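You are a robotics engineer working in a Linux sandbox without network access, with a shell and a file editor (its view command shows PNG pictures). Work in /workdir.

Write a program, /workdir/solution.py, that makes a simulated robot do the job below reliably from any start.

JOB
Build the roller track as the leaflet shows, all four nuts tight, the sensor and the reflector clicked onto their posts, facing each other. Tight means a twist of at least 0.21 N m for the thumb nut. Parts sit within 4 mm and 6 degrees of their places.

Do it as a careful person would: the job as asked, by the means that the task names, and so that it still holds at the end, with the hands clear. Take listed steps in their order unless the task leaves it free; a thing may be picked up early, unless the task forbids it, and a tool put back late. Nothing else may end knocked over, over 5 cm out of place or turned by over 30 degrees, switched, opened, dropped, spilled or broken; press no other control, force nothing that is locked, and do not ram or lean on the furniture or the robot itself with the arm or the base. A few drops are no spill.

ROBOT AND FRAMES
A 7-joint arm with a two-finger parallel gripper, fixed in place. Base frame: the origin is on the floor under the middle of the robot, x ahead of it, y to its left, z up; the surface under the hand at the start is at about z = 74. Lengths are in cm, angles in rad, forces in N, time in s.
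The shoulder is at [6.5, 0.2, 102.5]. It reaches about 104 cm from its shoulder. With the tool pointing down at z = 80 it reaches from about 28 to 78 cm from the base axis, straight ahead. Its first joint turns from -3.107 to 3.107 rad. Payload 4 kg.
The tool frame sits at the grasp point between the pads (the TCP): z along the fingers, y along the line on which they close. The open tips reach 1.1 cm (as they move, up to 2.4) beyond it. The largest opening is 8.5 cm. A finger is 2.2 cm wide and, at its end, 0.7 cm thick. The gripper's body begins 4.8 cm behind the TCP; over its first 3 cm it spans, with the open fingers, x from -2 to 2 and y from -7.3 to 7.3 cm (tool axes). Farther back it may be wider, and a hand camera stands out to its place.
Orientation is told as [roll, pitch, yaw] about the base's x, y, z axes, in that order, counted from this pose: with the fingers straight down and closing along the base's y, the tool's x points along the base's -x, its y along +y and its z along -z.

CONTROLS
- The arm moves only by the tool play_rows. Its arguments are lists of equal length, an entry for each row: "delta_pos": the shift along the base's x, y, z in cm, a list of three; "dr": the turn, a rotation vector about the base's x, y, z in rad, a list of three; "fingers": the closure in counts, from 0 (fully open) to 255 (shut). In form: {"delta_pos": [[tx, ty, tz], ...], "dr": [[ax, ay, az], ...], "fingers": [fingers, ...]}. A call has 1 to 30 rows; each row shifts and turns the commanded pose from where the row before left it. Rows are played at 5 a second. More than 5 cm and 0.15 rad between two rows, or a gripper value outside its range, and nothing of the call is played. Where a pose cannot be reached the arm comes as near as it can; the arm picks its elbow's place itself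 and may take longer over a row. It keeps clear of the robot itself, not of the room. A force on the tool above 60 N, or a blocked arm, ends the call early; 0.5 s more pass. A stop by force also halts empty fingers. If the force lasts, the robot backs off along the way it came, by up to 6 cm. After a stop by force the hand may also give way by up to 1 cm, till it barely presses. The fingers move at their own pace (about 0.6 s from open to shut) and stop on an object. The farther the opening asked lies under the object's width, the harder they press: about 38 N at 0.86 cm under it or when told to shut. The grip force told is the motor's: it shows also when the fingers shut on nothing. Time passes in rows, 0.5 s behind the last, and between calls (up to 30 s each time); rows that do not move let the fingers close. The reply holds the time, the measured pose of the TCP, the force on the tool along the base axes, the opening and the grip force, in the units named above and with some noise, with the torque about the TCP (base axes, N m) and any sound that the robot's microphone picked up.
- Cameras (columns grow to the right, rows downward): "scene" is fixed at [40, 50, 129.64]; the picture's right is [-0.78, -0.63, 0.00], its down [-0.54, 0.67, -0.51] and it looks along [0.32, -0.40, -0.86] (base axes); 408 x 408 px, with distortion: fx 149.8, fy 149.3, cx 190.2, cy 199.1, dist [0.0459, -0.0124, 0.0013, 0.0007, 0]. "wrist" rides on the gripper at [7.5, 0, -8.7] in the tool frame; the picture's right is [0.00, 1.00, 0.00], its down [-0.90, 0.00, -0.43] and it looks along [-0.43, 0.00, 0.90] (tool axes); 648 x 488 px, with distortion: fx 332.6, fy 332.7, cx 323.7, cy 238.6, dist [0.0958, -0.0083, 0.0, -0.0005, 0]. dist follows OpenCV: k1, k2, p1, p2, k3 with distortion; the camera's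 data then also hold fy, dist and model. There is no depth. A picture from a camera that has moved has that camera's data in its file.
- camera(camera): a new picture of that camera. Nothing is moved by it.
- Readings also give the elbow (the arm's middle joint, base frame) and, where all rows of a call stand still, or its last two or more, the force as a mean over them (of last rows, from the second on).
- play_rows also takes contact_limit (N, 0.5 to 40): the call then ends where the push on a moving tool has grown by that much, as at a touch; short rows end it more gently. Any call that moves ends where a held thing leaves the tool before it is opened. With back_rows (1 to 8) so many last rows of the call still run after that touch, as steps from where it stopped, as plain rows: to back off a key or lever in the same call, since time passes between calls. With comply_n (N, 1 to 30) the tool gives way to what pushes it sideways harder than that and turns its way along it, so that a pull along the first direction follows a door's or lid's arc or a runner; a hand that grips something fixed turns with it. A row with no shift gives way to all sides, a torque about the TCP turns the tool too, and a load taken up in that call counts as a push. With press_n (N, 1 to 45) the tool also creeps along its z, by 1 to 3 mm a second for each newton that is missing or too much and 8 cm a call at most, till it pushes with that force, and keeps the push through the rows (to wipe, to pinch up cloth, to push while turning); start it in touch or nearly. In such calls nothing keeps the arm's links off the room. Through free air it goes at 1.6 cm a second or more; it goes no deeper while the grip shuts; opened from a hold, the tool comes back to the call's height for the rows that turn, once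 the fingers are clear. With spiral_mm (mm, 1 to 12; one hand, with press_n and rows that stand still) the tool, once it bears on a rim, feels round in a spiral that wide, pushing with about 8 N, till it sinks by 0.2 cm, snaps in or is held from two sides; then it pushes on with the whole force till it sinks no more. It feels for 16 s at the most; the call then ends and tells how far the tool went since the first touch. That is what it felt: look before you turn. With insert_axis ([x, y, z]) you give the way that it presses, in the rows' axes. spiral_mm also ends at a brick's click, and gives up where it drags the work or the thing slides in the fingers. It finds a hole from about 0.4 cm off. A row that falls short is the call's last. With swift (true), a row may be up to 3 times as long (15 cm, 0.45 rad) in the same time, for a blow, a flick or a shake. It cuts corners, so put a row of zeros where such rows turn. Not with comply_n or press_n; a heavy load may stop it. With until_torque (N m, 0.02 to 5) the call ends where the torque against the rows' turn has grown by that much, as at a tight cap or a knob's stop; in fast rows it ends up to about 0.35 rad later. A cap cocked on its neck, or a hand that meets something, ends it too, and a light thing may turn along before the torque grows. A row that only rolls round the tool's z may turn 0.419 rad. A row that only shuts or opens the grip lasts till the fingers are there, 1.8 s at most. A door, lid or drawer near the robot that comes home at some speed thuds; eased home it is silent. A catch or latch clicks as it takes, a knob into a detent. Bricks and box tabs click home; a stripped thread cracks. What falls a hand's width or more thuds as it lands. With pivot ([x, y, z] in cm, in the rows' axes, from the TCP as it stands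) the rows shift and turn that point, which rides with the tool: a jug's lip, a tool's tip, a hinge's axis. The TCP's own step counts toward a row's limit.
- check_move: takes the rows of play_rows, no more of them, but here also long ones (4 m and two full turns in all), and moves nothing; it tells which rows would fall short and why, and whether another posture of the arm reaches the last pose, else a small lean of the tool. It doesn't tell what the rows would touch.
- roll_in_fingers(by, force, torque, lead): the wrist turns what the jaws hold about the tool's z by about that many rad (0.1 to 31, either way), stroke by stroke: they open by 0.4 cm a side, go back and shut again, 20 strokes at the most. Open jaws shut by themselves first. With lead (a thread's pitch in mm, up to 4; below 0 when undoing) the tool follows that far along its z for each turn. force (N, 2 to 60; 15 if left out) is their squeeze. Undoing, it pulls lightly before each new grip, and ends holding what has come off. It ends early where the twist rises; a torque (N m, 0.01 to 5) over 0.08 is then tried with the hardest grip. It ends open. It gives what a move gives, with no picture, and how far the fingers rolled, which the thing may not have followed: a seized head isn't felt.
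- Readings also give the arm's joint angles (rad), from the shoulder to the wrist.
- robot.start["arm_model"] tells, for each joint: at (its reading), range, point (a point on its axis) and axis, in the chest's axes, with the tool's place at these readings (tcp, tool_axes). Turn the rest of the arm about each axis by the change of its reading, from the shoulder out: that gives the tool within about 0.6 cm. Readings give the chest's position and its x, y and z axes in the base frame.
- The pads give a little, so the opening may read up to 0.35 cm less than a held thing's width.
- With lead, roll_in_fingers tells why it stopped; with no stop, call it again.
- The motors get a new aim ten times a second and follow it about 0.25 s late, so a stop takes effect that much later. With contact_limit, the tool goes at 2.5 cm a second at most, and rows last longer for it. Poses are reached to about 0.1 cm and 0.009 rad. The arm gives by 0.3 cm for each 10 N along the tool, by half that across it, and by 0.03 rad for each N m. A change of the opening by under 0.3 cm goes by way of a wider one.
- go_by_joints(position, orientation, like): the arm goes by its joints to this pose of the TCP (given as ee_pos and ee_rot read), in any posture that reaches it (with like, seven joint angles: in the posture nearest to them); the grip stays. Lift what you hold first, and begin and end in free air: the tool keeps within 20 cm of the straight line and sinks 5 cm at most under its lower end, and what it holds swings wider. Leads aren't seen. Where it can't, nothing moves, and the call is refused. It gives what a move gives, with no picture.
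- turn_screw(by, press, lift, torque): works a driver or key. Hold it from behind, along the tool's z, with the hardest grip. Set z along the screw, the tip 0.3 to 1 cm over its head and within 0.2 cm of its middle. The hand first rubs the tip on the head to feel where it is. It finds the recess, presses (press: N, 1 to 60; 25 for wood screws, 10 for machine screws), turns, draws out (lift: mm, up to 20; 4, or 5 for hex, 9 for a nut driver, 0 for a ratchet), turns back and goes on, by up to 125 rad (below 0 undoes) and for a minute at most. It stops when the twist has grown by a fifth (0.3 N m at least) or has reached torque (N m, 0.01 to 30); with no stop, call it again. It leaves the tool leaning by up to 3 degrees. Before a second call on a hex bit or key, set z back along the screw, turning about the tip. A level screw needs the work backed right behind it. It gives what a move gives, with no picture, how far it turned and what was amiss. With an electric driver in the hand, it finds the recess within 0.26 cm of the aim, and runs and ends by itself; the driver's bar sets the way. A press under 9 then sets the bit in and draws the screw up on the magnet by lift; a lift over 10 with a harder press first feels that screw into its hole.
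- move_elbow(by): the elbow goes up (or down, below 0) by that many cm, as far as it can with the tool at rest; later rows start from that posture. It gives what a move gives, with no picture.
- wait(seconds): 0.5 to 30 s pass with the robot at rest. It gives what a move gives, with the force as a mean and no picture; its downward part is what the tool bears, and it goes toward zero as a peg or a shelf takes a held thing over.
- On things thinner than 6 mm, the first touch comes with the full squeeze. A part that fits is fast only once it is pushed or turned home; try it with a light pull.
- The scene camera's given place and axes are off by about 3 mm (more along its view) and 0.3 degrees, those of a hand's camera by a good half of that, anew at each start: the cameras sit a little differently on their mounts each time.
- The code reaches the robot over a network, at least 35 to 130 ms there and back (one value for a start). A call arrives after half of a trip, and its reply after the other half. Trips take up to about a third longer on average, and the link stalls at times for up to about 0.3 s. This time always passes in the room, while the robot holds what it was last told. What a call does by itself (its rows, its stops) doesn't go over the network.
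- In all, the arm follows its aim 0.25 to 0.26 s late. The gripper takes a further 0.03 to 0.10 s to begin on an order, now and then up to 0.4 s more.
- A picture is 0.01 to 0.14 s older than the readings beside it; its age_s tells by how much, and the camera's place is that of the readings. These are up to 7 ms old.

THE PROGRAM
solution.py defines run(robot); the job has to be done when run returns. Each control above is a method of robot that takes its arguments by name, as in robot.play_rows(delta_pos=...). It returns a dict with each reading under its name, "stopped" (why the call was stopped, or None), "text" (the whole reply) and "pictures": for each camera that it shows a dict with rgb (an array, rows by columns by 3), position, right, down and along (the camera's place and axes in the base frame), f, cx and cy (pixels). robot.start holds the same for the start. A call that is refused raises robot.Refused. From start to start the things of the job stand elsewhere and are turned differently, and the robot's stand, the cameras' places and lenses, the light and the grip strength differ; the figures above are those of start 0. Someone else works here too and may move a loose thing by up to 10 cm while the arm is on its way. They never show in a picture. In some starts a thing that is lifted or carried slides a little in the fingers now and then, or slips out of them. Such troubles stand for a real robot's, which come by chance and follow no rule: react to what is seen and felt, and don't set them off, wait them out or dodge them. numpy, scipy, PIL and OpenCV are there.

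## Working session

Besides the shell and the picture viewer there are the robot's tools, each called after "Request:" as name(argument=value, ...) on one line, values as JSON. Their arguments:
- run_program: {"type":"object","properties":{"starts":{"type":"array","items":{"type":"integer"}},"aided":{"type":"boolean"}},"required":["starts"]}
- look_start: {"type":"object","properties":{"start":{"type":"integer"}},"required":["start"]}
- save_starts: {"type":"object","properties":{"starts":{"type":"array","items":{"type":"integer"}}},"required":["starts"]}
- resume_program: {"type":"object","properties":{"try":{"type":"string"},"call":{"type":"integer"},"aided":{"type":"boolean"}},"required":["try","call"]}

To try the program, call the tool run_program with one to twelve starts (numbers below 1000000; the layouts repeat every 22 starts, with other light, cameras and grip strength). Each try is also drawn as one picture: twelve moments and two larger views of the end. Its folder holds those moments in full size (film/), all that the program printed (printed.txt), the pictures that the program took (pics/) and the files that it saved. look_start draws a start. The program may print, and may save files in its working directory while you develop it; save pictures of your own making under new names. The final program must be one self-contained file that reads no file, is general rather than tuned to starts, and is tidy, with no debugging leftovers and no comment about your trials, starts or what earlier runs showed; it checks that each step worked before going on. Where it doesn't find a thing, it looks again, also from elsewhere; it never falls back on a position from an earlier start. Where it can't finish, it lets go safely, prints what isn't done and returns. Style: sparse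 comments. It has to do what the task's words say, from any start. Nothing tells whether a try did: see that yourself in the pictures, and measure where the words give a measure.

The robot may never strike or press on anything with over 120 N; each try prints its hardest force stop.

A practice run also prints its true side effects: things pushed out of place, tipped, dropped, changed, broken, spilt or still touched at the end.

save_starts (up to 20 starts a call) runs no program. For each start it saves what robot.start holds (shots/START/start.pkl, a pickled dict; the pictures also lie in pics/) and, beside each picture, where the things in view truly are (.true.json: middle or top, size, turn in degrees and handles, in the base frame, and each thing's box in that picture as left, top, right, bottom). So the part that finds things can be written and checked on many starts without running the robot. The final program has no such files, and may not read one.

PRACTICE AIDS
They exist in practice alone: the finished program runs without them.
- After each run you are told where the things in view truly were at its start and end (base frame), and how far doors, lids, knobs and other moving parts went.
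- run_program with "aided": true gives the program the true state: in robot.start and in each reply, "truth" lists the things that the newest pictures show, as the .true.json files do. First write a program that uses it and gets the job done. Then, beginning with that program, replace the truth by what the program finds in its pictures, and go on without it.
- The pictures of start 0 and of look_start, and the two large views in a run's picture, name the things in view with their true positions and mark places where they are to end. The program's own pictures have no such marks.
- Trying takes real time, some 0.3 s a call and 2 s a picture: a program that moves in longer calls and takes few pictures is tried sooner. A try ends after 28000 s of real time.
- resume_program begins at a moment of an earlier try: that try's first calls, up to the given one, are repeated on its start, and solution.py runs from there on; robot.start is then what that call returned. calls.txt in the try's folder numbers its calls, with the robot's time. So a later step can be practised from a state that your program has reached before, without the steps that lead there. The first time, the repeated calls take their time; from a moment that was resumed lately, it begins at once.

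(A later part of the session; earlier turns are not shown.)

Request:
run_program(starts=[13,5,0,2,6,9,16,19], aided=true)

```text
start 13: the program ran to its end; ended at 3612 s after 1362 calls; force stops 0; side effects: none; picture: runs/021_start13/film.png
truly, at the start (base frame, cm): track frame middle [69.7, 1.8, 78.4], turned -92.0 degrees; steel roller middle [49.8, -31.2, 76.4], turned -99.0 degrees; steel roller middle [55.2, -32.0, 76.4], turned -99.0 degrees; steel roller middle [66.1, -33.7, 76.4], turned -99.0 degrees; steel roller middle [71.5, -34.6, 76.4], turned -99.0 degrees; brake roller middle [60.7, -32.9, 76.4], turned -99.0 degrees; steel roller middle [84.7, -39.1, 75.2], turned 101.0 degrees; guide rail middle [63.5, 22.0, 75.1], turned -1.0 degrees; guide rail middle [73.7, 26.8, 75.1], turned -178.0 degrees; end stop middle [51.0, -6.7, 76.7], turned -172.0 degrees; thumb nut middle [54.4, 43.4, 74.9], turned 37.0 degrees; thumb nut middle [63.8, 55.2, 74.9], turned -77.0 degrees; thumb nut middle [49.9, 8.0, 74.9], turned 130.0 degrees; thumb nut middle [63.4, 41.9, 74.9], turned -163.0 degrees; light sensor middle [55.2, 35.5, 76.1], turned 49.0 degrees; reflector middle [48.2, 30.7, 76.1], turned -119.0 degrees
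truly, at the end (base frame, cm): track frame middle [67.1, 1.8, 78.4], turned -91.0 degrees; steel roller middle [72.8, -0.7, 76.4], turned -85.0 degrees; steel roller middle [67.2, 15.7, 78.8], turned -1.0 degrees; steel roller middle [67.1, 10.7, 78.8], turned -1.0 degrees; steel roller middle [67.0, 5.7, 78.8], turned 0.0 degrees; brake roller middle [66.8, -4.2, 79.3], turned 0.0 degrees; steel roller middle [66.8, -9.2, 79.1], turned 180.0 degrees; guide rail middle [67.9, 23.0, 75.2], turned -7.0 degrees; guide rail middle [76.1, 3.1, 80.8], turned -91.0 degrees; end stop middle [48.1, -14.2, 76.7], turned 63.0 degrees; thumb nut middle [76.1, -6.9, 83.1], turned -11.0 degrees; thumb nut middle [63.8, 55.2, 74.9], turned -77.0 degrees; thumb nut middle [76.3, 13.1, 83.1], turned 128.0 degrees; thumb nut middle [76.3, 10.1, 82.7], turned 177.0 degrees; light sensor middle [53.0, 33.2, 75.5], turned -137.0 degrees; reflector middle [54.6, 1.3, 82.9], turned -90.0 degrees
roller 1: the steel roller slipped out of the fingers
roller 2: the steel roller slipped out of the fingers
roller 3: the steel roller slipped out of the fingers
roller 4: no way was found to grip the steel roller
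roller 4: no way was found to grip the steel roller
roller 4: the steel roller is not where it was
roller 4: no way was found to grip the steel roller
roller 4: no way was found to grip the steel roller
roller 4: the steel roller is not where it was
roller 4: no way was found to grip the steel roller
roller 4: no way was found to grip the steel roller
roller 5: the brake roller slipped out of the fingers
roller 6: the steel roller slipped out of the fingers
roller 6: it does not go into its place
end stop: the end stop slipped out of the fingers
end stop: no end stop is in sight
end stop: no end stop is in sight
end stop: no end stop is in sight
end stop: no end stop is in sight
end stop: no end stop is in sight
end stop: no end stop is in sight
end stop: no end stop is in sight
rail 1: the guide rail slipped out of the fingers
rail 2: the guide rail slipped out of the fingers
rail 2: it does not go into its place
rail 2: it does not go into its place
rail 2: it does not go into its place
rail 2: it does not go into its place
rail 2: it does not go into its place
rail 2: it does not go into its place
rail 2: it does not go into its place
nut 1: the thumb nut slipped out of the fingers
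nut 2: the thumb nut slipped out of the fingers
reflector: the reflector slipped out of the fingers
sensor: the light sensor slipped out of the fingers
sensor: no light sensor is in sight
sensor: no light sensor is in sight
sensor: no light sensor is in sight
sensor: no light sensor is in sight
sensor: no light sensor is in sight
sensor: no light sensor is in sight
sensor: no light sensor is in sight
gave up on sensor
Not done: roller 4, end stop, rail 2, nut 3, nut 4, sensor

start 5: the program ran to its end; ended at 3414 s after 1170 calls; force stops 0; side effects: rt nut0 on the floor; picture: runs/021_start5/film.png
truly, at the start (base frame, cm): track frame middle [67.8, 1.9, 78.4], turned -91.0 degrees; steel roller middle [45.3, -15.1, 75.2], turned 92.0 degrees; steel roller middle [56.9, -25.5, 76.4], turned -93.0 degrees; steel roller middle [67.9, -26.1, 76.4], turned -93.0 degrees; steel roller middle [72.8, -36.1, 76.0], turned 87.0 degrees; brake roller middle [62.4, -25.8, 76.4], turned -93.0 degrees; steel roller middle [78.9, -26.7, 76.4], turned -93.0 degrees; guide rail middle [56.0, 23.2, 75.1], turned 5.0 degrees; guide rail middle [59.9, 28.3, 75.1], turned 0.0 degrees; end stop middle [45.3, 5.3, 76.7], turned 24.0 degrees; thumb nut middle [49.7, 43.4, 74.9], turned -144.0 degrees; thumb nut middle [47.1, 37.5, 74.9], turned 139.0 degrees; thumb nut middle [64.5, 34.9, 74.9], turned -65.0 degrees; thumb nut middle [78.7, 29.6, 74.9], turned 85.0 degrees; light sensor middle [76.0, 23.2, 76.1], turned -127.0 degrees; reflector middle [50.0, 52.8, 76.1], turned 131.0 degrees
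truly, at the end (base frame, cm): track frame middle [67.1, 1.9, 78.4], turned -91.0 degrees; steel roller middle [68.9, 5.6, 75.2], turned 119.0 degrees; steel roller middle [67.5, 15.8, 78.8], turned -1.0 degrees; steel roller middle [67.2, 10.8, 78.8], turned -1.0 degrees; steel roller middle [67.3, 5.8, 78.8], turned 179.0 degrees; brake roller middle [67.1, -4.2, 78.8], turned -1.0 degrees; steel roller middle [67.3, 0.8, 78.8], turned -1.0 degrees; guide rail middle [61.7, -25.3, 75.7], turned -5.0 degrees; guide rail middle [76.2, 3.3, 80.5], turned 89.0 degrees; end stop middle [49.3, -2.6, 77.2], turned 179.0 degrees; thumb nut middle [35.2, 95.1, 0.9], turned -19.0 degrees; reflector middle [54.7, 1.5, 82.9], turned -91.0 degrees
roller 1: the steel roller slipped out of the fingers
roller 2: the steel roller slipped out of the fingers
roller 3: the steel roller slipped out of the fingers
roller 4: the steel roller slipped out of the fingers
roller 5: the brake roller slipped out of the fingers
roller 6: no way was found to grip the steel roller
roller 6: no way was found to grip the steel roller
roller 6: no way was found to grip the steel roller
roller 6: no way was found to grip the steel roller
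roller 6: no way was found to grip the steel roller
roller 6: no way was found to grip the steel roller
roller 6: no way was found to grip the steel roller
roller 6: no way was found to grip the steel roller
end stop: the end stop slipped out of the fingers
end stop: no end stop is in sight
end stop: no end stop is in sight
end stop: no end stop is in sight
end stop: no end stop is in sight
end stop: no end stop is in sight
end stop: no end stop is in sight
end stop: no end stop is in sight
rail 1: the guide rail slipped out of the fingers
rail 1: no way was found to grip the guide rail
rail 2: the guide rail slipped out of the fingers
rail 2: it does not go into its place
rail 2: it does not go into its place
rail 2: it does not go into its place
rail 2: it does not go into its place
rail 2: it does not go into its place
rail 2: it does not go into its place
rail 2: it does not go into its place
nut 1: the thumb nut slipped out of the fingers
nut 2: the thumb nut slipped out of the fingers
reflector: the reflector slipped out of the fingers
sensor: the light sensor slipped out of the fingers
sensor: no light sensor is in sight
sensor: no light sensor is in sight
sensor: no light sensor is in sight
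sensor: no light sensor is in sight
sensor: no light sensor is in sight
sensor: no light sensor is in sight
sensor: no light sensor is in sight
gave up on sensor
Not done: roller 6, end stop, rail 2, nut 3, nut 4, sensor

start 0: the program ran to its end; ended at 3991 s after 1486 calls; force stops 0; side effects: rt roller0 on the floor; rt nut0 on the floor; rt stop on the floor; track bench folding rule was pushed out of place; picture: runs/021_start0/film.png
truly, at the start (base frame, cm): track frame middle [51.1, 6.2, 78.4], turned -87.0 degrees; steel roller middle [30.8, -4.7, 75.2], turned -78.0 degrees; steel roller middle [40.9, -24.6, 76.4], turned -97.0 degrees; steel roller middle [51.9, -25.9, 76.4], turned -97.0 degrees; steel roller middle [62.0, -34.2, 76.3], turned 85.0 degrees; brake roller middle [46.4, -25.2, 76.4], turned -97.0 degrees; steel roller middle [70.2, -12.4, 75.2], turned -91.0 degrees; guide rail middle [49.5, 29.4, 75.1], turned 0.0 degrees; guide rail middle [59.2, 39.0, 75.1], turned -5.0 degrees; end stop middle [32.3, 17.2, 76.7], turned 6.0 degrees; thumb nut middle [56.8, 46.7, 74.9], turned 158.0 degrees; thumb nut middle [45.1, 54.0, 74.9], turned -35.0 degrees; thumb nut middle [64.9, 45.4, 74.9], turned -116.0 degrees; thumb nut middle [73.9, 31.2, 74.9], turned 51.0 degrees; light sensor middle [34.3, 38.0, 76.1], turned -78.0 degrees; reflector middle [37.5, 47.5, 76.1], turned 155.0 degrees
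truly, at the end (base frame, cm): track frame middle [51.0, 6.2, 78.4], turned -87.0 degrees; steel roller middle [50.3, 20.1, 78.8], turned 4.0 degrees; steel roller middle [51.3, 5.2, 78.8], turned 3.0 degrees; steel roller middle [50.4, 15.2, 78.8], turned -177.0 degrees; brake roller middle [51.4, 0.2, 78.8], turned 3.0 degrees; steel roller middle [50.8, 10.1, 78.8], turned 3.0 degrees; guide rail middle [41.9, 7.0, 80.5], turned 93.0 degrees; guide rail middle [59.3, 39.4, 75.1], turned -5.0 degrees; thumb nut middle [41.3, 17.1, 83.1], turned -62.0 degrees; thumb nut middle [64.4, 32.2, 74.9], turned 105.0 degrees; thumb nut middle [73.9, 31.2, 74.9], turned 51.0 degrees; light sensor middle [34.4, 38.4, 76.1], turned -83.0 degrees; reflector middle [37.5, 47.5, 76.1], turned 155.0 degrees; roller track leaflet middle [84.7, 2.7, 87.3], turned -84.0 degrees; ear defenders middle [93.0, 67.5, 78.1], turned -80.0 degrees
roller 1: the steel roller slipped out of the fingers
roller 2: the steel roller slipped out of the fingers
roller 3: the steel roller slipped out of the fingers
roller 4: the steel roller slipped out of the fingers
roller 5: the brake roller slipped out of the fingers
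roller 6: no steel roller is in sight
roller 6: no steel roller is in sight
roller 6: no steel roller is in sight
roller 6: no steel roller is in sight
roller 6: no steel roller is in sight
roller 6: no steel roller is in sight
roller 6: no steel roller is in sight
roller 6: no steel roller is in sight
end stop: the end stop slipped out of the fingers
end stop: no end stop is in sight
end stop: no end stop is in sight
end stop: no end stop is in sight
end stop: the fingers missed the end stop
end stop: no end stop is in sight
end stop: no end stop is in sight
end stop: no end stop is in sight
rail 1: the guide rail slipped out of the fingers
rail 1: it does not go into its place
rail 1: it does not go into its place
rail 1: it does not go into its place
rail 1: it does not go into its place
rail 1: it does not go into its place
rail 1: it does not go into its place
rail 1: it does not go into its place
rail 2: the guide rail slipped out of the fingers
rail 2: the guide rail slipped out of the fingers
nut 3: the thumb nut slipped out of the fingers
nut 4: the thumb nut slipped out of the fingers
nut 4: it does not go into its place
nut 4: it does not go into its place
nut 4: it does not go into its place
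nut 4: it does not go into its place
nut 4: it does not go into its place
nut 4: it does not go into its place
nut 4: it does not go into its place
gave up on nut 4
Not done: roller 6, end stop, rail 1, nut 1, nut 2, nut 4, reflector, sensor

start 2: the program ran to its end; ended at 2438 s after 952 calls; force stops 0; side effects: none; picture: runs/021_start2/film.png
truly, at the start (base frame, cm): track frame middle [57.6, 0.9, 78.4], turned -93.0 degrees; steel roller middle [32.4, -22.6, 75.2], turned 89.0 degrees; steel roller middle [41.6, -31.1, 76.4], turned -101.0 degrees; steel roller middle [52.4, -33.2, 76.4], turned -101.0 degrees; steel roller middle [57.8, -34.3, 76.4], turned -101.0 degrees; brake roller middle [47.0, -32.2, 76.4], turned -101.0 degrees; steel roller middle [72.0, -38.6, 75.2], turned -155.0 degrees; guide rail middle [45.4, 23.2, 75.1], turned 7.0 degrees; guide rail middle [50.7, 30.1, 75.1], turned -1.0 degrees; end stop middle [34.3, 2.4, 76.7], turned 18.0 degrees; thumb nut middle [51.9, 39.6, 74.9], turned 170.0 degrees; thumb nut middle [68.0, 37.9, 74.9], turned 107.0 degrees; thumb nut middle [32.0, 34.3, 74.9], turned 120.0 degrees; thumb nut middle [34.6, 47.0, 74.9], turned 179.0 degrees; light sensor middle [35.1, 40.7, 76.1], turned 142.0 degrees; reflector middle [61.3, 54.5, 76.1], turned -86.0 degrees
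truly, at the end (base frame, cm): track frame middle [57.6, 0.9, 78.4], turned -93.0 degrees; steel roller middle [56.3, -2.6, 78.0], turned -178.0 degrees; steel roller middle [58.3, 14.8, 78.8], turned -3.0 degrees; steel roller middle [57.6, -0.2, 78.8], turned -3.0 degrees; steel roller middle [58.0, 9.8, 78.8], turned -3.0 degrees; brake roller middle [57.3, -5.6, 79.3], turned 0.0 degrees; steel roller middle [57.7, 4.8, 78.8], turned 177.0 degrees; guide rail middle [66.7, 1.8, 80.5], turned 88.0 degrees; guide rail middle [60.1, 20.8, 79.1], turned 42.0 degrees; end stop middle [56.8, -13.5, 79.7], turned 87.0 degrees; thumb nut middle [67.2, 11.9, 83.1], turned 140.0 degrees; thumb nut middle [68.0, 37.9, 74.9], turned 107.0 degrees; thumb nut middle [52.1, 21.8, 74.9], turned 93.0 degrees; light sensor middle [36.9, 39.9, 75.5], turned -25.0 degrees; reflector middle [45.2, 0.9, 82.9], turned -93.0 degrees; roller rest middle [49.4, -32.6, 75.2], turned -101.0 degrees
roller 1: the steel roller slipped out of the fingers
roller 2: the steel roller slipped out of the fingers
roller 3: the steel roller slipped out of the fingers
roller 4: the steel roller slipped out of the fingers
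roller 4: the steel roller is not where it was
roller 5: the brake roller slipped out of the fingers
roller 6: no steel roller is in sight
roller 6: no steel roller is in sight
roller 6: no steel roller is in sight
roller 6: no steel roller is in sight
roller 6: no steel roller is in sight
roller 6: no steel roller is in sight
roller 6: no steel roller is in sight
roller 6: no steel roller is in sight
end stop: the end stop slipped out of the fingers
rail 1: the guide rail slipped out of the fingers
rail 2: no guide rail is in sight
rail 2: no guide rail is in sight
rail 2: no guide rail is in sight
rail 2: no guide rail is in sight
rail 2: no guide rail is in sight
rail 2: no guide rail is in sight
rail 2: no guide rail is in sight
rail 2: no guide rail is in sight
nut 1: the thumb nut slipped out of the fingers
nut 2: the thumb nut slipped out of the fingers
reflector: the reflector slipped out of the fingers
sensor: the light sensor slipped out of the fingers
sensor: no light sensor is in sight
sensor: no light sensor is in sight
sensor: no light sensor is in sight
sensor: no light sensor is in sight
sensor: no light sensor is in sight
sensor: no light sensor is in sight
sensor: no light sensor is in sight
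Not done: roller 6, rail 2, nut 3, nut 4, sensor

start 6: the program ran to its end; ended at 2701 s after 1062 calls; force stops 1, the hardest at 60 N; side effects: none; picture: runs/021_start6/film.png
truly, at the start (base frame, cm): track frame middle [53.7, -8.2, 78.4], turned -91.0 degrees; steel roller middle [47.3, -29.4, 75.2], turned 179.0 degrees; steel roller middle [40.2, -43.0, 76.4], turned -102.0 degrees; steel roller middle [67.6, -50.3, 75.2], turned 89.0 degrees; steel roller middle [55.0, -53.3, 76.3], turned -101.0 degrees; brake roller middle [45.6, -44.1, 76.4], turned -102.0 degrees; steel roller middle [61.7, -47.4, 76.4], turned -102.0 degrees; guide rail middle [55.3, 12.9, 75.1], turned -7.0 degrees; guide rail middle [58.0, 20.2, 75.1], turned -5.0 degrees; end stop middle [33.8, -1.6, 76.7], turned -26.0 degrees; thumb nut middle [44.8, 36.5, 74.9], turned -100.0 degrees; thumb nut middle [37.6, 17.1, 74.9], turned 12.0 degrees; thumb nut middle [39.5, 34.2, 74.9], turned -59.0 degrees; thumb nut middle [52.8, 27.7, 74.9], turned 18.0 degrees; light sensor middle [55.9, 33.0, 76.1], turned -166.0 degrees; reflector middle [66.1, 35.3, 76.1], turned -91.0 degrees
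truly, at the end (base frame, cm): track frame middle [53.7, -8.2, 78.4], turned -91.0 degrees; steel roller middle [53.9, 5.7, 78.8], turned 179.0 degrees; steel roller middle [52.3, -9.4, 78.0], turned -2.0 degrees; steel roller middle [35.9, -15.0, 77.9], turned -7.0 degrees; steel roller middle [54.1, -16.4, 77.3], turned -24.0 degrees; brake roller middle [53.7, -14.3, 78.8], turned -1.0 degrees; steel roller middle [53.7, 0.7, 78.8], turned -1.0 degrees; guide rail middle [62.8, -7.1, 80.9], turned 89.0 degrees; guide rail middle [58.3, -11.7, 80.3], turned 82.0 degrees; end stop middle [53.5, -22.6, 79.7], turned -91.0 degrees; thumb nut middle [62.6, -17.0, 83.2], turned -160.0 degrees; thumb nut middle [63.0, 3.0, 83.1], turned -106.0 degrees; thumb nut middle [57.5, 25.1, 74.9], turned -7.0 degrees; light sensor middle [54.8, 12.6, 75.5], turned 67.0 degrees; reflector middle [41.3, -8.6, 82.9], turned -91.0 degrees; ear defenders middle [93.0, 47.5, 78.1], turned -80.0 degrees
roller 1: the steel roller slipped out of the fingers
roller 2: the steel roller slipped out of the fingers
roller 3: the steel roller slipped out of the fingers
roller 4: the arm was stopped on its way: stopped in row 8: the force on the tool passed its limit at 60 N (the readings are from after the stop); the commanded pose is now the measured one
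roller 4: the steel roller slipped out of the fingers
roller 5: the brake roller slipped out of the fingers
roller 6: no steel roller is in sight
roller 6: no steel roller is in sight
roller 6: no steel roller is in sight
roller 6: no steel roller is in sight
roller 6: no steel roller is in sight
roller 6: no steel roller is in sight
roller 6: no steel roller is in sight
roller 6: no steel roller is in sight
end stop: the end stop slipped out of the fingers
rail 1: the guide rail slipped out of the fingers
rail 1: it does not go into its place
rail 1: it is not seen in its place
rail 2: no guide rail is in sight
rail 2: no guide rail is in sight
rail 2: no guide rail is in sight
rail 2: no guide rail is in sight
rail 2: no guide rail is in sight
rail 2: no guide rail is in sight
rail 2: no guide rail is in sight
rail 2: no guide rail is in sight
nut 1: the thumb nut slipped out of the fingers
nut 2: the thumb nut slipped out of the fingers
reflector: the reflector slipped out of the fingers
sensor: the light sensor slipped out of the fingers
sensor: no light sensor is in sight
sensor: no light sensor is in sight
sensor: no light sensor is in sight
sensor: no light sensor is in sight
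sensor: no light sensor is in sight
sensor: no light sensor is in sight
sensor: no light sensor is in sight
Not done: roller 6, rail 2, nut 3, nut 4, sensor

start 9: the program ran to its end; ended at 1442 s after 676 calls; force stops 0; side effects: none; picture: runs/021_start9/film.png
truly, at the start (base frame, cm): track frame middle [50.3, 3.5, 78.4], turned -89.0 degrees; steel roller middle [37.0, -26.2, 76.4], turned -103.0 degrees; steel roller middle [42.3, -27.5, 76.4], turned -103.0 degrees; steel roller middle [53.1, -30.0, 76.4], turned -103.0 degrees; steel roller middle [58.4, -31.2, 76.4], turned -103.0 degrees; brake roller middle [31.3, -22.0, 75.2], turned -85.0 degrees; steel roller middle [68.3, -37.7, 75.2], turned -149.0 degrees; guide rail middle [29.8, 15.8, 75.1], turned 92.0 degrees; guide rail middle [48.9, 58.6, 75.1], turned -87.0 degrees; end stop middle [34.2, 11.0, 76.7], turned 0.0 degrees; thumb nut middle [40.5, 46.6, 74.9], turned 29.0 degrees; thumb nut middle [67.4, 15.7, 74.9], turned 1.0 degrees; thumb nut middle [43.8, 24.2, 74.9], turned 70.0 degrees; thumb nut middle [65.3, 32.1, 74.9], turned -48.0 degrees; light sensor middle [52.3, 40.0, 76.1], turned 73.0 degrees; reflector middle [38.3, 33.0, 76.1], turned 113.0 degrees
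truly, at the end (base frame, cm): track frame middle [50.3, 3.5, 78.4], turned -89.0 degrees; steel roller middle [50.3, -7.6, 78.8], turned 1.0 degrees; steel roller middle [50.4, 2.3, 78.8], turned 1.0 degrees; steel roller middle [50.1, 17.3, 78.8], turned 1.0 degrees; steel roller middle [50.1, 12.4, 78.8], turned 1.0 degrees; brake roller middle [50.3, -2.7, 78.8], turned 1.0 degrees; steel roller middle [50.2, 7.4, 78.8], turned -179.0 degrees; guide rail middle [50.9, 10.9, 81.1], turned 90.0 degrees; guide rail middle [59.4, 5.1, 80.5], turned -89.0 degrees; end stop middle [50.6, -10.9, 79.7], turned -89.0 degrees; thumb nut middle [65.9, 1.2, 74.9], turned 66.0 degrees; thumb nut middle [59.5, -5.0, 83.1], turned 32.0 degrees; thumb nut middle [56.3, -8.8, 80.5], turned -104.0 degrees; thumb nut middle [59.2, 18.4, 82.5], turned -58.0 degrees; light sensor middle [63.0, 3.1, 82.9], turned -89.0 degrees; reflector middle [37.9, 2.7, 82.9], turned -89.0 degrees
roller 1: the steel roller slipped out of the fingers
roller 2: the steel roller slipped out of the fingers
roller 3: the steel roller is not where it was
roller 3: the steel roller slipped out of the fingers
roller 4: the steel roller slipped out of the fingers
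roller 5: the brake roller slipped out of the fingers
roller 6: the steel roller slipped out of the fingers
end stop: the end stop slipped out of the fingers
rail 1: the guide rail slipped out of the fingers
rail 2: no guide rail is in sight
rail 2: no guide rail is in sight
rail 2: no guide rail is in sight
rail 2: no guide rail is in sight
rail 2: no guide rail is in sight
rail 2: no guide rail is in sight
rail 2: no guide rail is in sight
rail 2: no guide rail is in sight
nut 1: the thumb nut slipped out of the fingers
nut 2: the thumb nut slipped out of the fingers
reflector: the reflector slipped out of the fingers
sensor: the light sensor slipped out of the fingers
Not done: rail 2, nut 3, nut 4

start 16: the program ran to its end; ended at 1719 s after 797 calls; force stops 0; side effects: none; picture: runs/021_start16/film.png
truly, at the start (base frame, cm): track frame middle [56.6, -3.8, 78.4], turned -93.0 degrees; steel roller middle [33.2, -31.0, 76.4], turned -95.0 degrees; steel roller middle [38.6, -31.6, 76.4], turned -95.0 degrees; steel roller middle [49.6, -32.6, 76.4], turned -95.0 degrees; steel roller middle [55.1, -33.1, 76.4], turned -95.0 degrees; brake roller middle [44.1, -32.1, 76.4], turned -95.0 degrees; steel roller middle [70.5, -33.7, 75.2], turned -24.0 degrees; guide rail middle [44.4, 22.8, 75.1], turned -6.0 degrees; guide rail middle [50.8, 29.8, 75.1], turned 5.0 degrees; end stop middle [35.8, 1.1, 76.7], turned 161.0 degrees; thumb nut middle [65.6, 43.4, 74.9], turned 139.0 degrees; thumb nut middle [47.2, 43.8, 74.9], turned -38.0 degrees; thumb nut middle [38.5, 45.5, 74.9], turned 40.0 degrees; thumb nut middle [46.5, 16.6, 74.9], turned -168.0 degrees; light sensor middle [45.0, 49.1, 76.1], turned 98.0 degrees;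 reflector middle [53.8, 40.1, 76.1], turned 18.0 degrees
truly, at the end (base frame, cm): 
roller 1: the steel roller slipped out of the fingers
roller 2: the steel roller slipped out of the fingers
roller 3: the steel roller slipped out of the fingers
roller 4: the steel roller slipped out of the fingers
roller 4: no way was found to grip the steel roller
roller 4: no way was found to grip the steel roller
roller 4: no way was found to grip the steel roller
roller 4: no way was found to grip the steel roller
roller 4: no way was found to grip the steel roller
roller 4: no way was found to grip the steel roller
roller 4: no way was found to grip the steel roller
roller 5: no way was found to grip the brake roller
roller 5: no way was found to grip the brake roller
roller 5: no way was found to grip the brake roller
roller 5: no way was found to grip the brake roller
roller 5: no way was found to grip the brake roller
roller 5: no way was found to grip the brake roller
roller 5: no way was found to grip the brake roller
roller 5: no way was found to grip the brake roller
roller 6: no way was found to grip the steel roller
roller 6: no way was found to grip the steel roller
roller 6: no way was found to grip the steel roller
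roller 6: no way was found to grip the steel roller
roller 6: no way was found to grip the steel roller
roller 6: no way was found to grip the steel roller
roller 6: no way was found to grip the steel roller
roller 6: no way was found to grip the steel roller
end stop: the end stop slipped out of the fingers
rail 1: the guide rail slipped out of the fingers
rail 2: the guide rail slipped out of the fingers
nut 1: the thumb nut slipped out of the fingers
nut 2: the thumb nut slipped out of the fingers
nut 2: it does not go into its place
nut 2: it does not go into its place
nut 2: it does not go into its place
nut 2: it does not go into its place
nut 2: it does not go into its place
nut 2: it does not go into its place
nut 2: it does not go into its place
gave up on nut 2
Not done: roller 4, roller 5, roller 6, nut 2, nut 3, nut 4, reflector, sensor

start 19: the program ran to its end; ended at 3480 s after 1415 calls; force stops 0; side effects: none; picture: runs/021_start19/film.png
truly, at the start (base frame, cm): track frame middle [55.1, -3.0, 78.4], turned -88.0 degrees; steel roller middle [40.6, -37.1, 76.4], turned -81.0 degrees; steel roller middle [46.1, -36.3, 76.4], turned -81.0 degrees; steel roller middle [56.9, -34.5, 76.4], turned -81.0 degrees; steel roller middle [62.4, -33.7, 76.4], turned -81.0 degrees; brake roller middle [51.5, -35.4, 76.4], turned -81.0 degrees; steel roller middle [76.1, -33.9, 75.2], turned 60.0 degrees; guide rail middle [59.7, 18.3, 75.1], turned 0.0 degrees; guide rail middle [50.1, 28.9, 75.1], turned 2.0 degrees; end stop middle [37.0, -4.6, 76.7], turned -171.0 degrees; thumb nut middle [56.5, 41.5, 74.9], turned 23.0 degrees; thumb nut middle [71.1, 24.2, 74.9], turned -155.0 degrees; thumb nut middle [78.5, 37.5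, 74.9], turned 67.0 degrees; thumb nut middle [53.8, 48.7, 74.9], turned -105.0 degrees; light sensor middle [73.0, 11.6, 76.1], turned 128.0 degrees; reflector middle [47.1, 41.4, 76.1], turned -45.0 degrees
truly, at the end (base frame, cm): track frame middle [55.1, -3.0, 78.4], turned -88.0 degrees; steel roller middle [55.3, -4.0, 78.8], turned 2.0 degrees; steel roller middle [54.5, 10.9, 78.8], turned 2.0 degrees; steel roller middle [49.6, -12.4, 77.5], turned -93.0 degrees; steel roller middle [54.7, 6.0, 78.8], turned 2.0 degrees; brake roller middle [55.5, -9.0, 79.0], turned 2.0 degrees; steel roller middle [55.1, 0.9, 78.8], turned 2.0 degrees; guide rail middle [46.1, -1.6, 84.1], turned 92.0 degrees; guide rail middle [64.2, -1.4, 80.5], turned 92.0 degrees; end stop middle [37.4, -4.5, 76.7], turned -171.0 degrees; thumb nut middle [63.8, 8.7, 83.1], turned -18.0 degrees; thumb nut middle [82.4, -11.8, 75.4], turned 170.0 degrees; thumb nut middle [63.7, 21.1, 74.9], turned 151.0 degrees; light sensor middle [73.0, 11.6, 76.1], turned 128.0 degrees; reflector middle [47.1, 41.4, 76.1], turned -45.0 degrees; roller track leaflet middle [89.9, 11.8, 87.3], turned -91.0 degrees
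roller 1: the steel roller slipped out of the fingers
roller 2: the steel roller slipped out of the fingers
roller 3: the steel roller slipped out of the fingers
roller 4: no steel roller is in sight
roller 4: no steel roller is in sight
roller 4: the steel roller slipped out of the fingers
roller 4: no steel roller is in sight
roller 4: no steel roller is in sight
roller 4: no steel roller is in sight
roller 4: no steel roller is in sight
roller 4: no steel roller is in sight
roller 5: the brake roller slipped out of the fingers
roller 6: no steel roller is in sight
roller 6: no steel roller is in sight
roller 6: no steel roller is in sight
roller 6: no steel roller is in sight
roller 6: no steel roller is in sight
roller 6: no steel roller is in sight
roller 6: no steel roller is in sight
roller 6: no steel roller is in sight
end stop: the end stop slipped out of the fingers
end stop: it does not go into its place
end stop: it does not go into its place
end stop: it does not go into its place
end stop: it does not go into its place
end stop: it does not go into its place
end stop: it does not go into its place
end stop: it does not go into its place
rail 1: the guide rail slipped out of the fingers
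rail 2: the guide rail slipped out of the fingers
nut 1: the thumb nut slipped out of the fingers
nut 2: the thumb nut slipped out of the fingers
nut 2: it does not go into its place
nut 2: it does not go into its place
nut 2: it does not go into its place
nut 2: it does not go into its place
nut 2: it does not go into its place
nut 2: it does not go into its place
nut 2: it does not go into its place
gave up on nut 2
Not done: roller 4, roller 6, end stop, nut 2, nut 3, nut 4, reflector, sensor
```

```bash
cd /workdir; cat > tools/t_drops.py <<'EOF'
import re,glob,sys
rows=[]
for f in sorted(glob.glob(f'/workdir/runs/{sys.argv[1]}/log.txt')):
    for l in open(f):
        if ' DROP ' in l:
            m=re.match(r'\s*(\S+) DROP (.*) T (\S+) from (\[.*?\]) hand (\[.*?\]) (.*)',l)
            new=eval(m[6]); rows.append((m[2].split()[0],float(m[3]),f.split('/')[-2][9:],m[2][-1],eval(m[5])[2],[(n[5],n[3]) for n in new]))
for r in sorted(rows): print(r[0][:4]+r[3],'s'+r[2],'T',r[1],'z%.0f'%r[4],*['%.0f,%.0f,%.1f t%d'%(*p,t) for p,t in r[5]])
EOF
python tools/t_drops.py "021*" | column -c 200
```

```text
bash: column: command not found
Exception ignored on flushing sys.stdout:
BrokenPipeError: [Errno 32] Broken pipe
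```

```bash
cd /workdir && for s in 13 5; do awk '/> survey/{n++} n==1{print} /> inspect/{exit}' runs/021_start$s/log.txt | grep -v "^   *[a-z]* [a-z]* q\|pic [0-9]*$" | cut -c1-200 | sed -n '2,9p;$p'; grep "> find_frame" runs/021_start$s/log.txt | head -2 | cut -c1-120; done
```

```text
  129.8    .32 play_rows [15.63, -47.21, -27.73, 19]  [60.41, 4.96, 85.56] F [-0.2, -0.6, -0.3] Mz 0.02 w 3.85 j3/7 0.159 1.546  
  135.8    .33 play_rows [0.35, -0.39, -5.32, 27] {'contact_limit': 4.0} [60.77, 4.55, 79.84] F [0.2, 0.0, -0.5] Mz -0.01 w 3.85 j3/7 0.138 1.559  
  136.7    .34 play_rows [0.0, 0.0, 0.0, 1]  [60.82, 4.55, 79.85] F [1.6, 0.6, 1.0] Mz -0.02 w 2.61 j3/7 0.138 1.559  
  140.9    .35 play_rows [-3.5, -0.1, 0.0, 18] {'contact_limit': 35} [58.12, 4.36, 79.89] F [14.2, 1.3, 0.0] Mz 0.61 w 2.61 j3/7 0.122 1.576  
  142.3    .36 play_rows [0.0, 0.0, 0.0, 1]  [58.1, 4.36, 79.89] F [0.2, 0.3, 0.0] Mz -0.01 w 3.78 j3/7 0.12 1.576  
  144.0    .37 play_rows [0.0, 0.0, 5.0, 6]  [57.29, 4.39, 84.83] F [0.1, 0.4, 0.5] Mz 0.02 w 3.78 j3/7 0.124 1.548  
  148.4    .38 play_rows [-2.15, 22.46, 27.17, 19]  [55.19, 26.7, 111.86] F [-0.9, 0.1, 0.0] Mz -0.01 w 8.53 j3/7 0.36 0.127  
  151.6    .40 play_rows [6.81, -26.7, 0.14, 12]  [62.16, 0.43, 112.08] F [-0.7, 0.1, -0.3] Mz 0.0 w 8.53 j3/7 0.548 0.166  
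  216.7 > inspect steel roller q0.80 [49.71, -31.17, 76.4] yaw 81 err [-0.09, 0.03, -0.0] yaw -99.0 tilt 0
   63.6 > find_frame frame q0.69 [69.68, 1.81, 74.0] yaw -92 err [-0.02, 0.01, 0.0] yaw -92.0 tilt 0([0.01, 0.15, 0.21],
  204.9 > find_frame frame q0.68 [66.98, 1.77, 74.0] yaw -91 err [-0.12, -0.03, 0.0] yaw -91.0 tilt 0([0.01, 0.15, 0.21]
  131.2    .32 play_rows [13.9, -47.43, -27.76, 19]  [58.67, 4.72, 85.29] F [0.1, 0.0, -0.8] Mz 0.01 w 3.85 j3/7 0.003 1.466  
  137.0    .33 play_rows [0.15, -0.13, -5.05, 26] {'contact_limit': 4.0} [59.06, 4.4, 80.43] F [-0.2, 0.0, 0.5] Mz 0.02 w 3.85 j3/7 -0.002 1.468  
  137.9    .34 play_rows [0.0, 0.0, 0.0, 1]  [58.81, 4.4, 80.41] F [-2.9, 0.1, 0.5] Mz 0.1 w 2.62 j3/7 0.0 1.463  
  140.3    .35 play_rows [-1.64, -0.05, 0.0, 9] {'contact_limit': 35} [58.14, 4.32, 80.39] F [13.3, 0.1, -0.9] Mz 0.2 w 2.62 j3/7 -0.007 1.468  
  141.7    .36 play_rows [0.0, 0.0, 0.0, 1]  [58.13, 4.32, 80.4] F [0.8, -0.1, -1.0] Mz 0.0 w 3.81 j3/7 -0.009 1.468  
  143.5    .37 play_rows [0.0, 0.0, 5.0, 6]  [57.4, 4.28, 85.39] F [-0.5, 0.6, 0.0] Mz -0.01 w 3.81 j3/7 -0.014 1.457  
  148.3    .38 play_rows [-2.26, 22.57, 26.61, 19]  [55.14, 26.81, 111.91] F [-0.6, -0.6, 0.2] Mz 0.02 w 8.5 j3/7 0.168 0.058  
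  151.6    .40 play_rows [6.86, -26.81, 0.09, 12]  [61.94, 0.03, 112.07] F [-0.1, 0.3, 0.4] Mz 0.0 w 8.5 j3/7 0.375 0.126  
  215.3 > inspect steel roller q0.66 [45.29, -15.03, 75.26] yaw 93 err [-0.01, 0.07, 0.06] yaw 92.0 tilt 0
   64.7 > find_frame frame q0.67 [67.76, 1.88, 74.0] yaw -91 err [-0.04, -0.02, 0.0] yaw -91.0 tilt 0([-0.13, -0.0, -0.0
  202.5 > find_frame frame q0.68 [67.1, 1.86, 74.0] yaw -91 err [0.0, -0.04, 0.0] yaw -91.0 tilt 0([-0.13, -0.0, -0.09],
```

```bash
cd /workdir && wc -l src/*.py && cat src/g_job.py
```

```text
  175 src/a_geometry.py
   85 src/b_parts.py
  335 src/c_vision.py
  184 src/d_arm.py
  175 src/e_planner.py
  302 src/f_bench.py
  184 src/g_job.py
 1440 total

# ---------------------------------------------------------------- the job

class Job(Bench):
    def frame_pull(self):
        """The shift that brings the frame's far side into easy reach, as far as there is room, or None."""
        pose = self.frame.pose
        lack = 2 - spare_reach(np.array([pose @ shift(0, y, 13) @ DOWN for y in (BAR_Y, -BAR_Y)])).min()
        inward = turn(z=polar(pose)[0])[:3, :3] @ -X
        relief = Relief(self.loose + self.rack, self.table.height)
        for way in np.arange(min(lack, 3.5), 1, -0.5):
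            if relief.clearance(apply(pose, FRAME.edges[:, :3] * (1, 1, 0)) + way * inward, 1.2) > 0:
                return shift(*way * inward)
        return None

    def draw_frame_near(self):
        arm, pull, width = self.arm, self.frame_pull(), 2.6
        if pull is None:
            return
        grips = np.array([self.frame.pose @ shift(-2.5, y, BAR_TOP - 1.5 + finger_reach(width)) @ turn(z=yaw) @ DOWN
                          for y in (BAR_Y, -BAR_Y) for yaw in (0, pi)])
        grip = grips[np.argmin(strain(grips) - spare_reach(grips) / 4)]
        self.travel(shift(z=5) @ grip, width + 1.2)
        if not arm.feel(grip):
            arm.open_to(0)
            if abs(arm.width - width) < 0.4:
                arm.feel(pull @ arm.tool, 35)
            arm.open_to(width + 1.2)
        arm.rise(5, 1)
        self.find_frame()

    def align(self, place, pose):
        """Holds the part just over its entry, measuring it and the frame in one picture. Returns its pose when home."""
        self.travel(self.holding_at(self.frame.pose @ pose, place.entry + 1.8))
        picture = self.gauge()
        others = self.others()[1:] + [Thing(place.shape, picture.tool @ self.held.pose)]
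        frame = fit(FRAME, self.frame.pose, [picture], (0.1, 0.1, 0, 0, 0, 0.003), others)
        if frame.quality < NO_FIT:
            self.frame_in_doubt = True
            raise Mishap('the frame is not where it was')
        home = (frame if frame.quality > POOR_FIT else self.frame).pose @ pose
        self.hover(place, home)
        return home

    def hover(self, place, home):
        ends = np.outer((-0.7, 0.7), X) * place.shape.corners[:, 0].max()
        self.arm.settle(self.holding_at(home, place.entry + 0.6), apply(self.held.pose, ends))
        self.check_hold()

    def gap(self, home):
        return apply(self.arm.tool, self.held.place)[2] - home[2, 3]

    def lower(self, home, gap, force=4):
        touched = self.arm.feel(self.holding_at(home, gap), force)
        self.check_hold()
        return touched

    def search(self, force):
        """Feels round in a spiral until the part sinks, then pushes it down. An arm at full stretch only pushes."""
        spiral = {'spiral_mm': 3} if spare_reach(self.arm.tool[None])[0] > 0.6 else {}
        self.arm.play([self.arm.tool], press_n=force, insert_axis=[0, 0, -1], **spiral)
        self.check_hold()

    def lay_in(self, place, home):
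        """Lowers the part into its seat. Where it catches, tries a little along its length, then in a spiral."""
        touched = self.lower(home, -0.7)
        for along in () if place.shape is RAIL else (0.25, -0.25, 0):
            if self.gap(home) > place.entry - 0.55:
                self.hover(place, home @ shift(along))
                touched = self.lower(home @ shift(along), -0.7)
        for _ in range(2):
            if self.gap(home) > 0.5:
                self.search(9)
        return touched and self.gap(home) < 0.5

    def click_on(self, place, home):
        self.arm.sounds = ''
        self.lower(home, 0.3)
        self.search(20)
        return 'snap' in self.arm.sounds.split('pop')[-1]

    def start_nut(self, place, home):
        self.lower(home, 0.4, 3)
        self.search(6)
        return 0.25 < self.gap(home) < 1.1

    def screw_down(self, place, home):
        """Rolls the nut down until, twice more, it stands still under clearly more than the twist asked for."""
        arm, grip, gap = self.arm, self.held.place * Z, self.gap(home)
        rolled = stops = 0
        self.release()
        for _ in range(16):
            arm.wind_to(1.2)
            nut = home[:3, 3] + max(gap - rolled / (2 * pi) * PITCH / 10, 0) * Z
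            arm.settle(shift(*nut - apply(arm.tool, grip)) @ arm.tool, tolerance=0.1)
            angle, torque = 15 if rolled < 35 else 4, TIGHT * (1.45 if rolled < 50 else 1.2)
            reply = arm.note(self.robot.roll_in_fingers(by=angle, force=15, torque=torque, lead=PITCH))
            stroke, why = reply.get('fingers rolled', 0), reply['stopped'] or ''
            if 'nothing' in why:
                raise Mishap('the nut has come off its stud')
            rolled += stroke
            stops = stops + 1 if 'twist' in why and stroke < 0.5 else 0
            if stops >= 2 and rolled > 25:
                return arm.wind_to(0)
        raise Impasse(f'{place.name} does not get tight')

    def seen_at(self, place, pictures):
        home = self.frame.pose @ place.pose
        others = [other for other in self.others() if norm(other.place - home[:3, 3]) > 0.1]
        found = fit(place.shape, home, pictures, (0.15, 0.1, 0.1, 0, 0.01, 0.01), others)
        if place.shape in OPTICS and sum(facing(found, picture) for picture in pictures) < 0:
            return False
        return found.quality > POOR_FIT

    def mount(self, place):
        seat = {NUT: self.start_nut, SENSOR: self.click_on, REFLECTOR: self.click_on}.get(place.shape, self.lay_in)
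        pose = self.fetch(place)
        for _ in range(4):
            home = self.align(place, pose)
            if seat(place, home):
                break
        else:
            raise Mishap('it does not go into its place')
        if place.shape is NUT:
            self.screw_down(place, home)
        self.let_go()
        picture = self.look_from(self.arm.tool @ shift(z=-8))
        self.check_frame(picture)
        if not (self.seen_at(place, [picture]) or self.seen_at(place, self.measure_frame())):
            raise Mishap('it is not seen in its place')
        self.built.append(place)

    def make_safe(self):
        """Lays down what the hand holds, and lifts the hand clear."""
        self.arm.rise(4, 1)
        self.check_hold()
        if self.held:
            self.put_down(self.home.pose)

    def complete(self, place):
        for attempt in range(8):
            try:
                if attempt:
                    self.make_safe()
                if self.frame_in_doubt or attempt % 3 == 2:
                    self.measure_frame()
                if not any(thing.shape is place.shape for thing in self.loose):
                    self.survey()
                return self.mount(place)
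            except (Mishap, self.robot.Refused) as mishap:
                print(f'{place.name}: {mishap}')
        raise Impasse(f'gave up on {place.name}')

    def review(self):
        """Looks the whole track over, and strikes off what is not in its place."""
        pictures = self.measure_frame()
        self.built = [place for place in self.built if self.seen_at(place, pictures)]

    def build(self):
        self.arm.take_posture()
        self.find_frame()
        self.survey()
        self.draw_frame_near()
        for _ in range(2):
            for place in PLACES:
                if place not in self.built:
                    self.complete(place)
            self.review()
            if len(self.built) == len(PLACES):
                return


def run(robot):
    job = Job(robot)
    try:
        job.build()
    except (Impasse, Mishap, robot.Refused) as trouble:
        print(trouble)
    for _ in range(3):
        with contextlib.suppress(Mishap, robot.Refused):
            job.make_safe()
            break
    missing = [place.name for place in PLACES if place not in job.built]
    print('Not done: ' + ', '.join(missing) if missing else 'The roller track is built.')
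```

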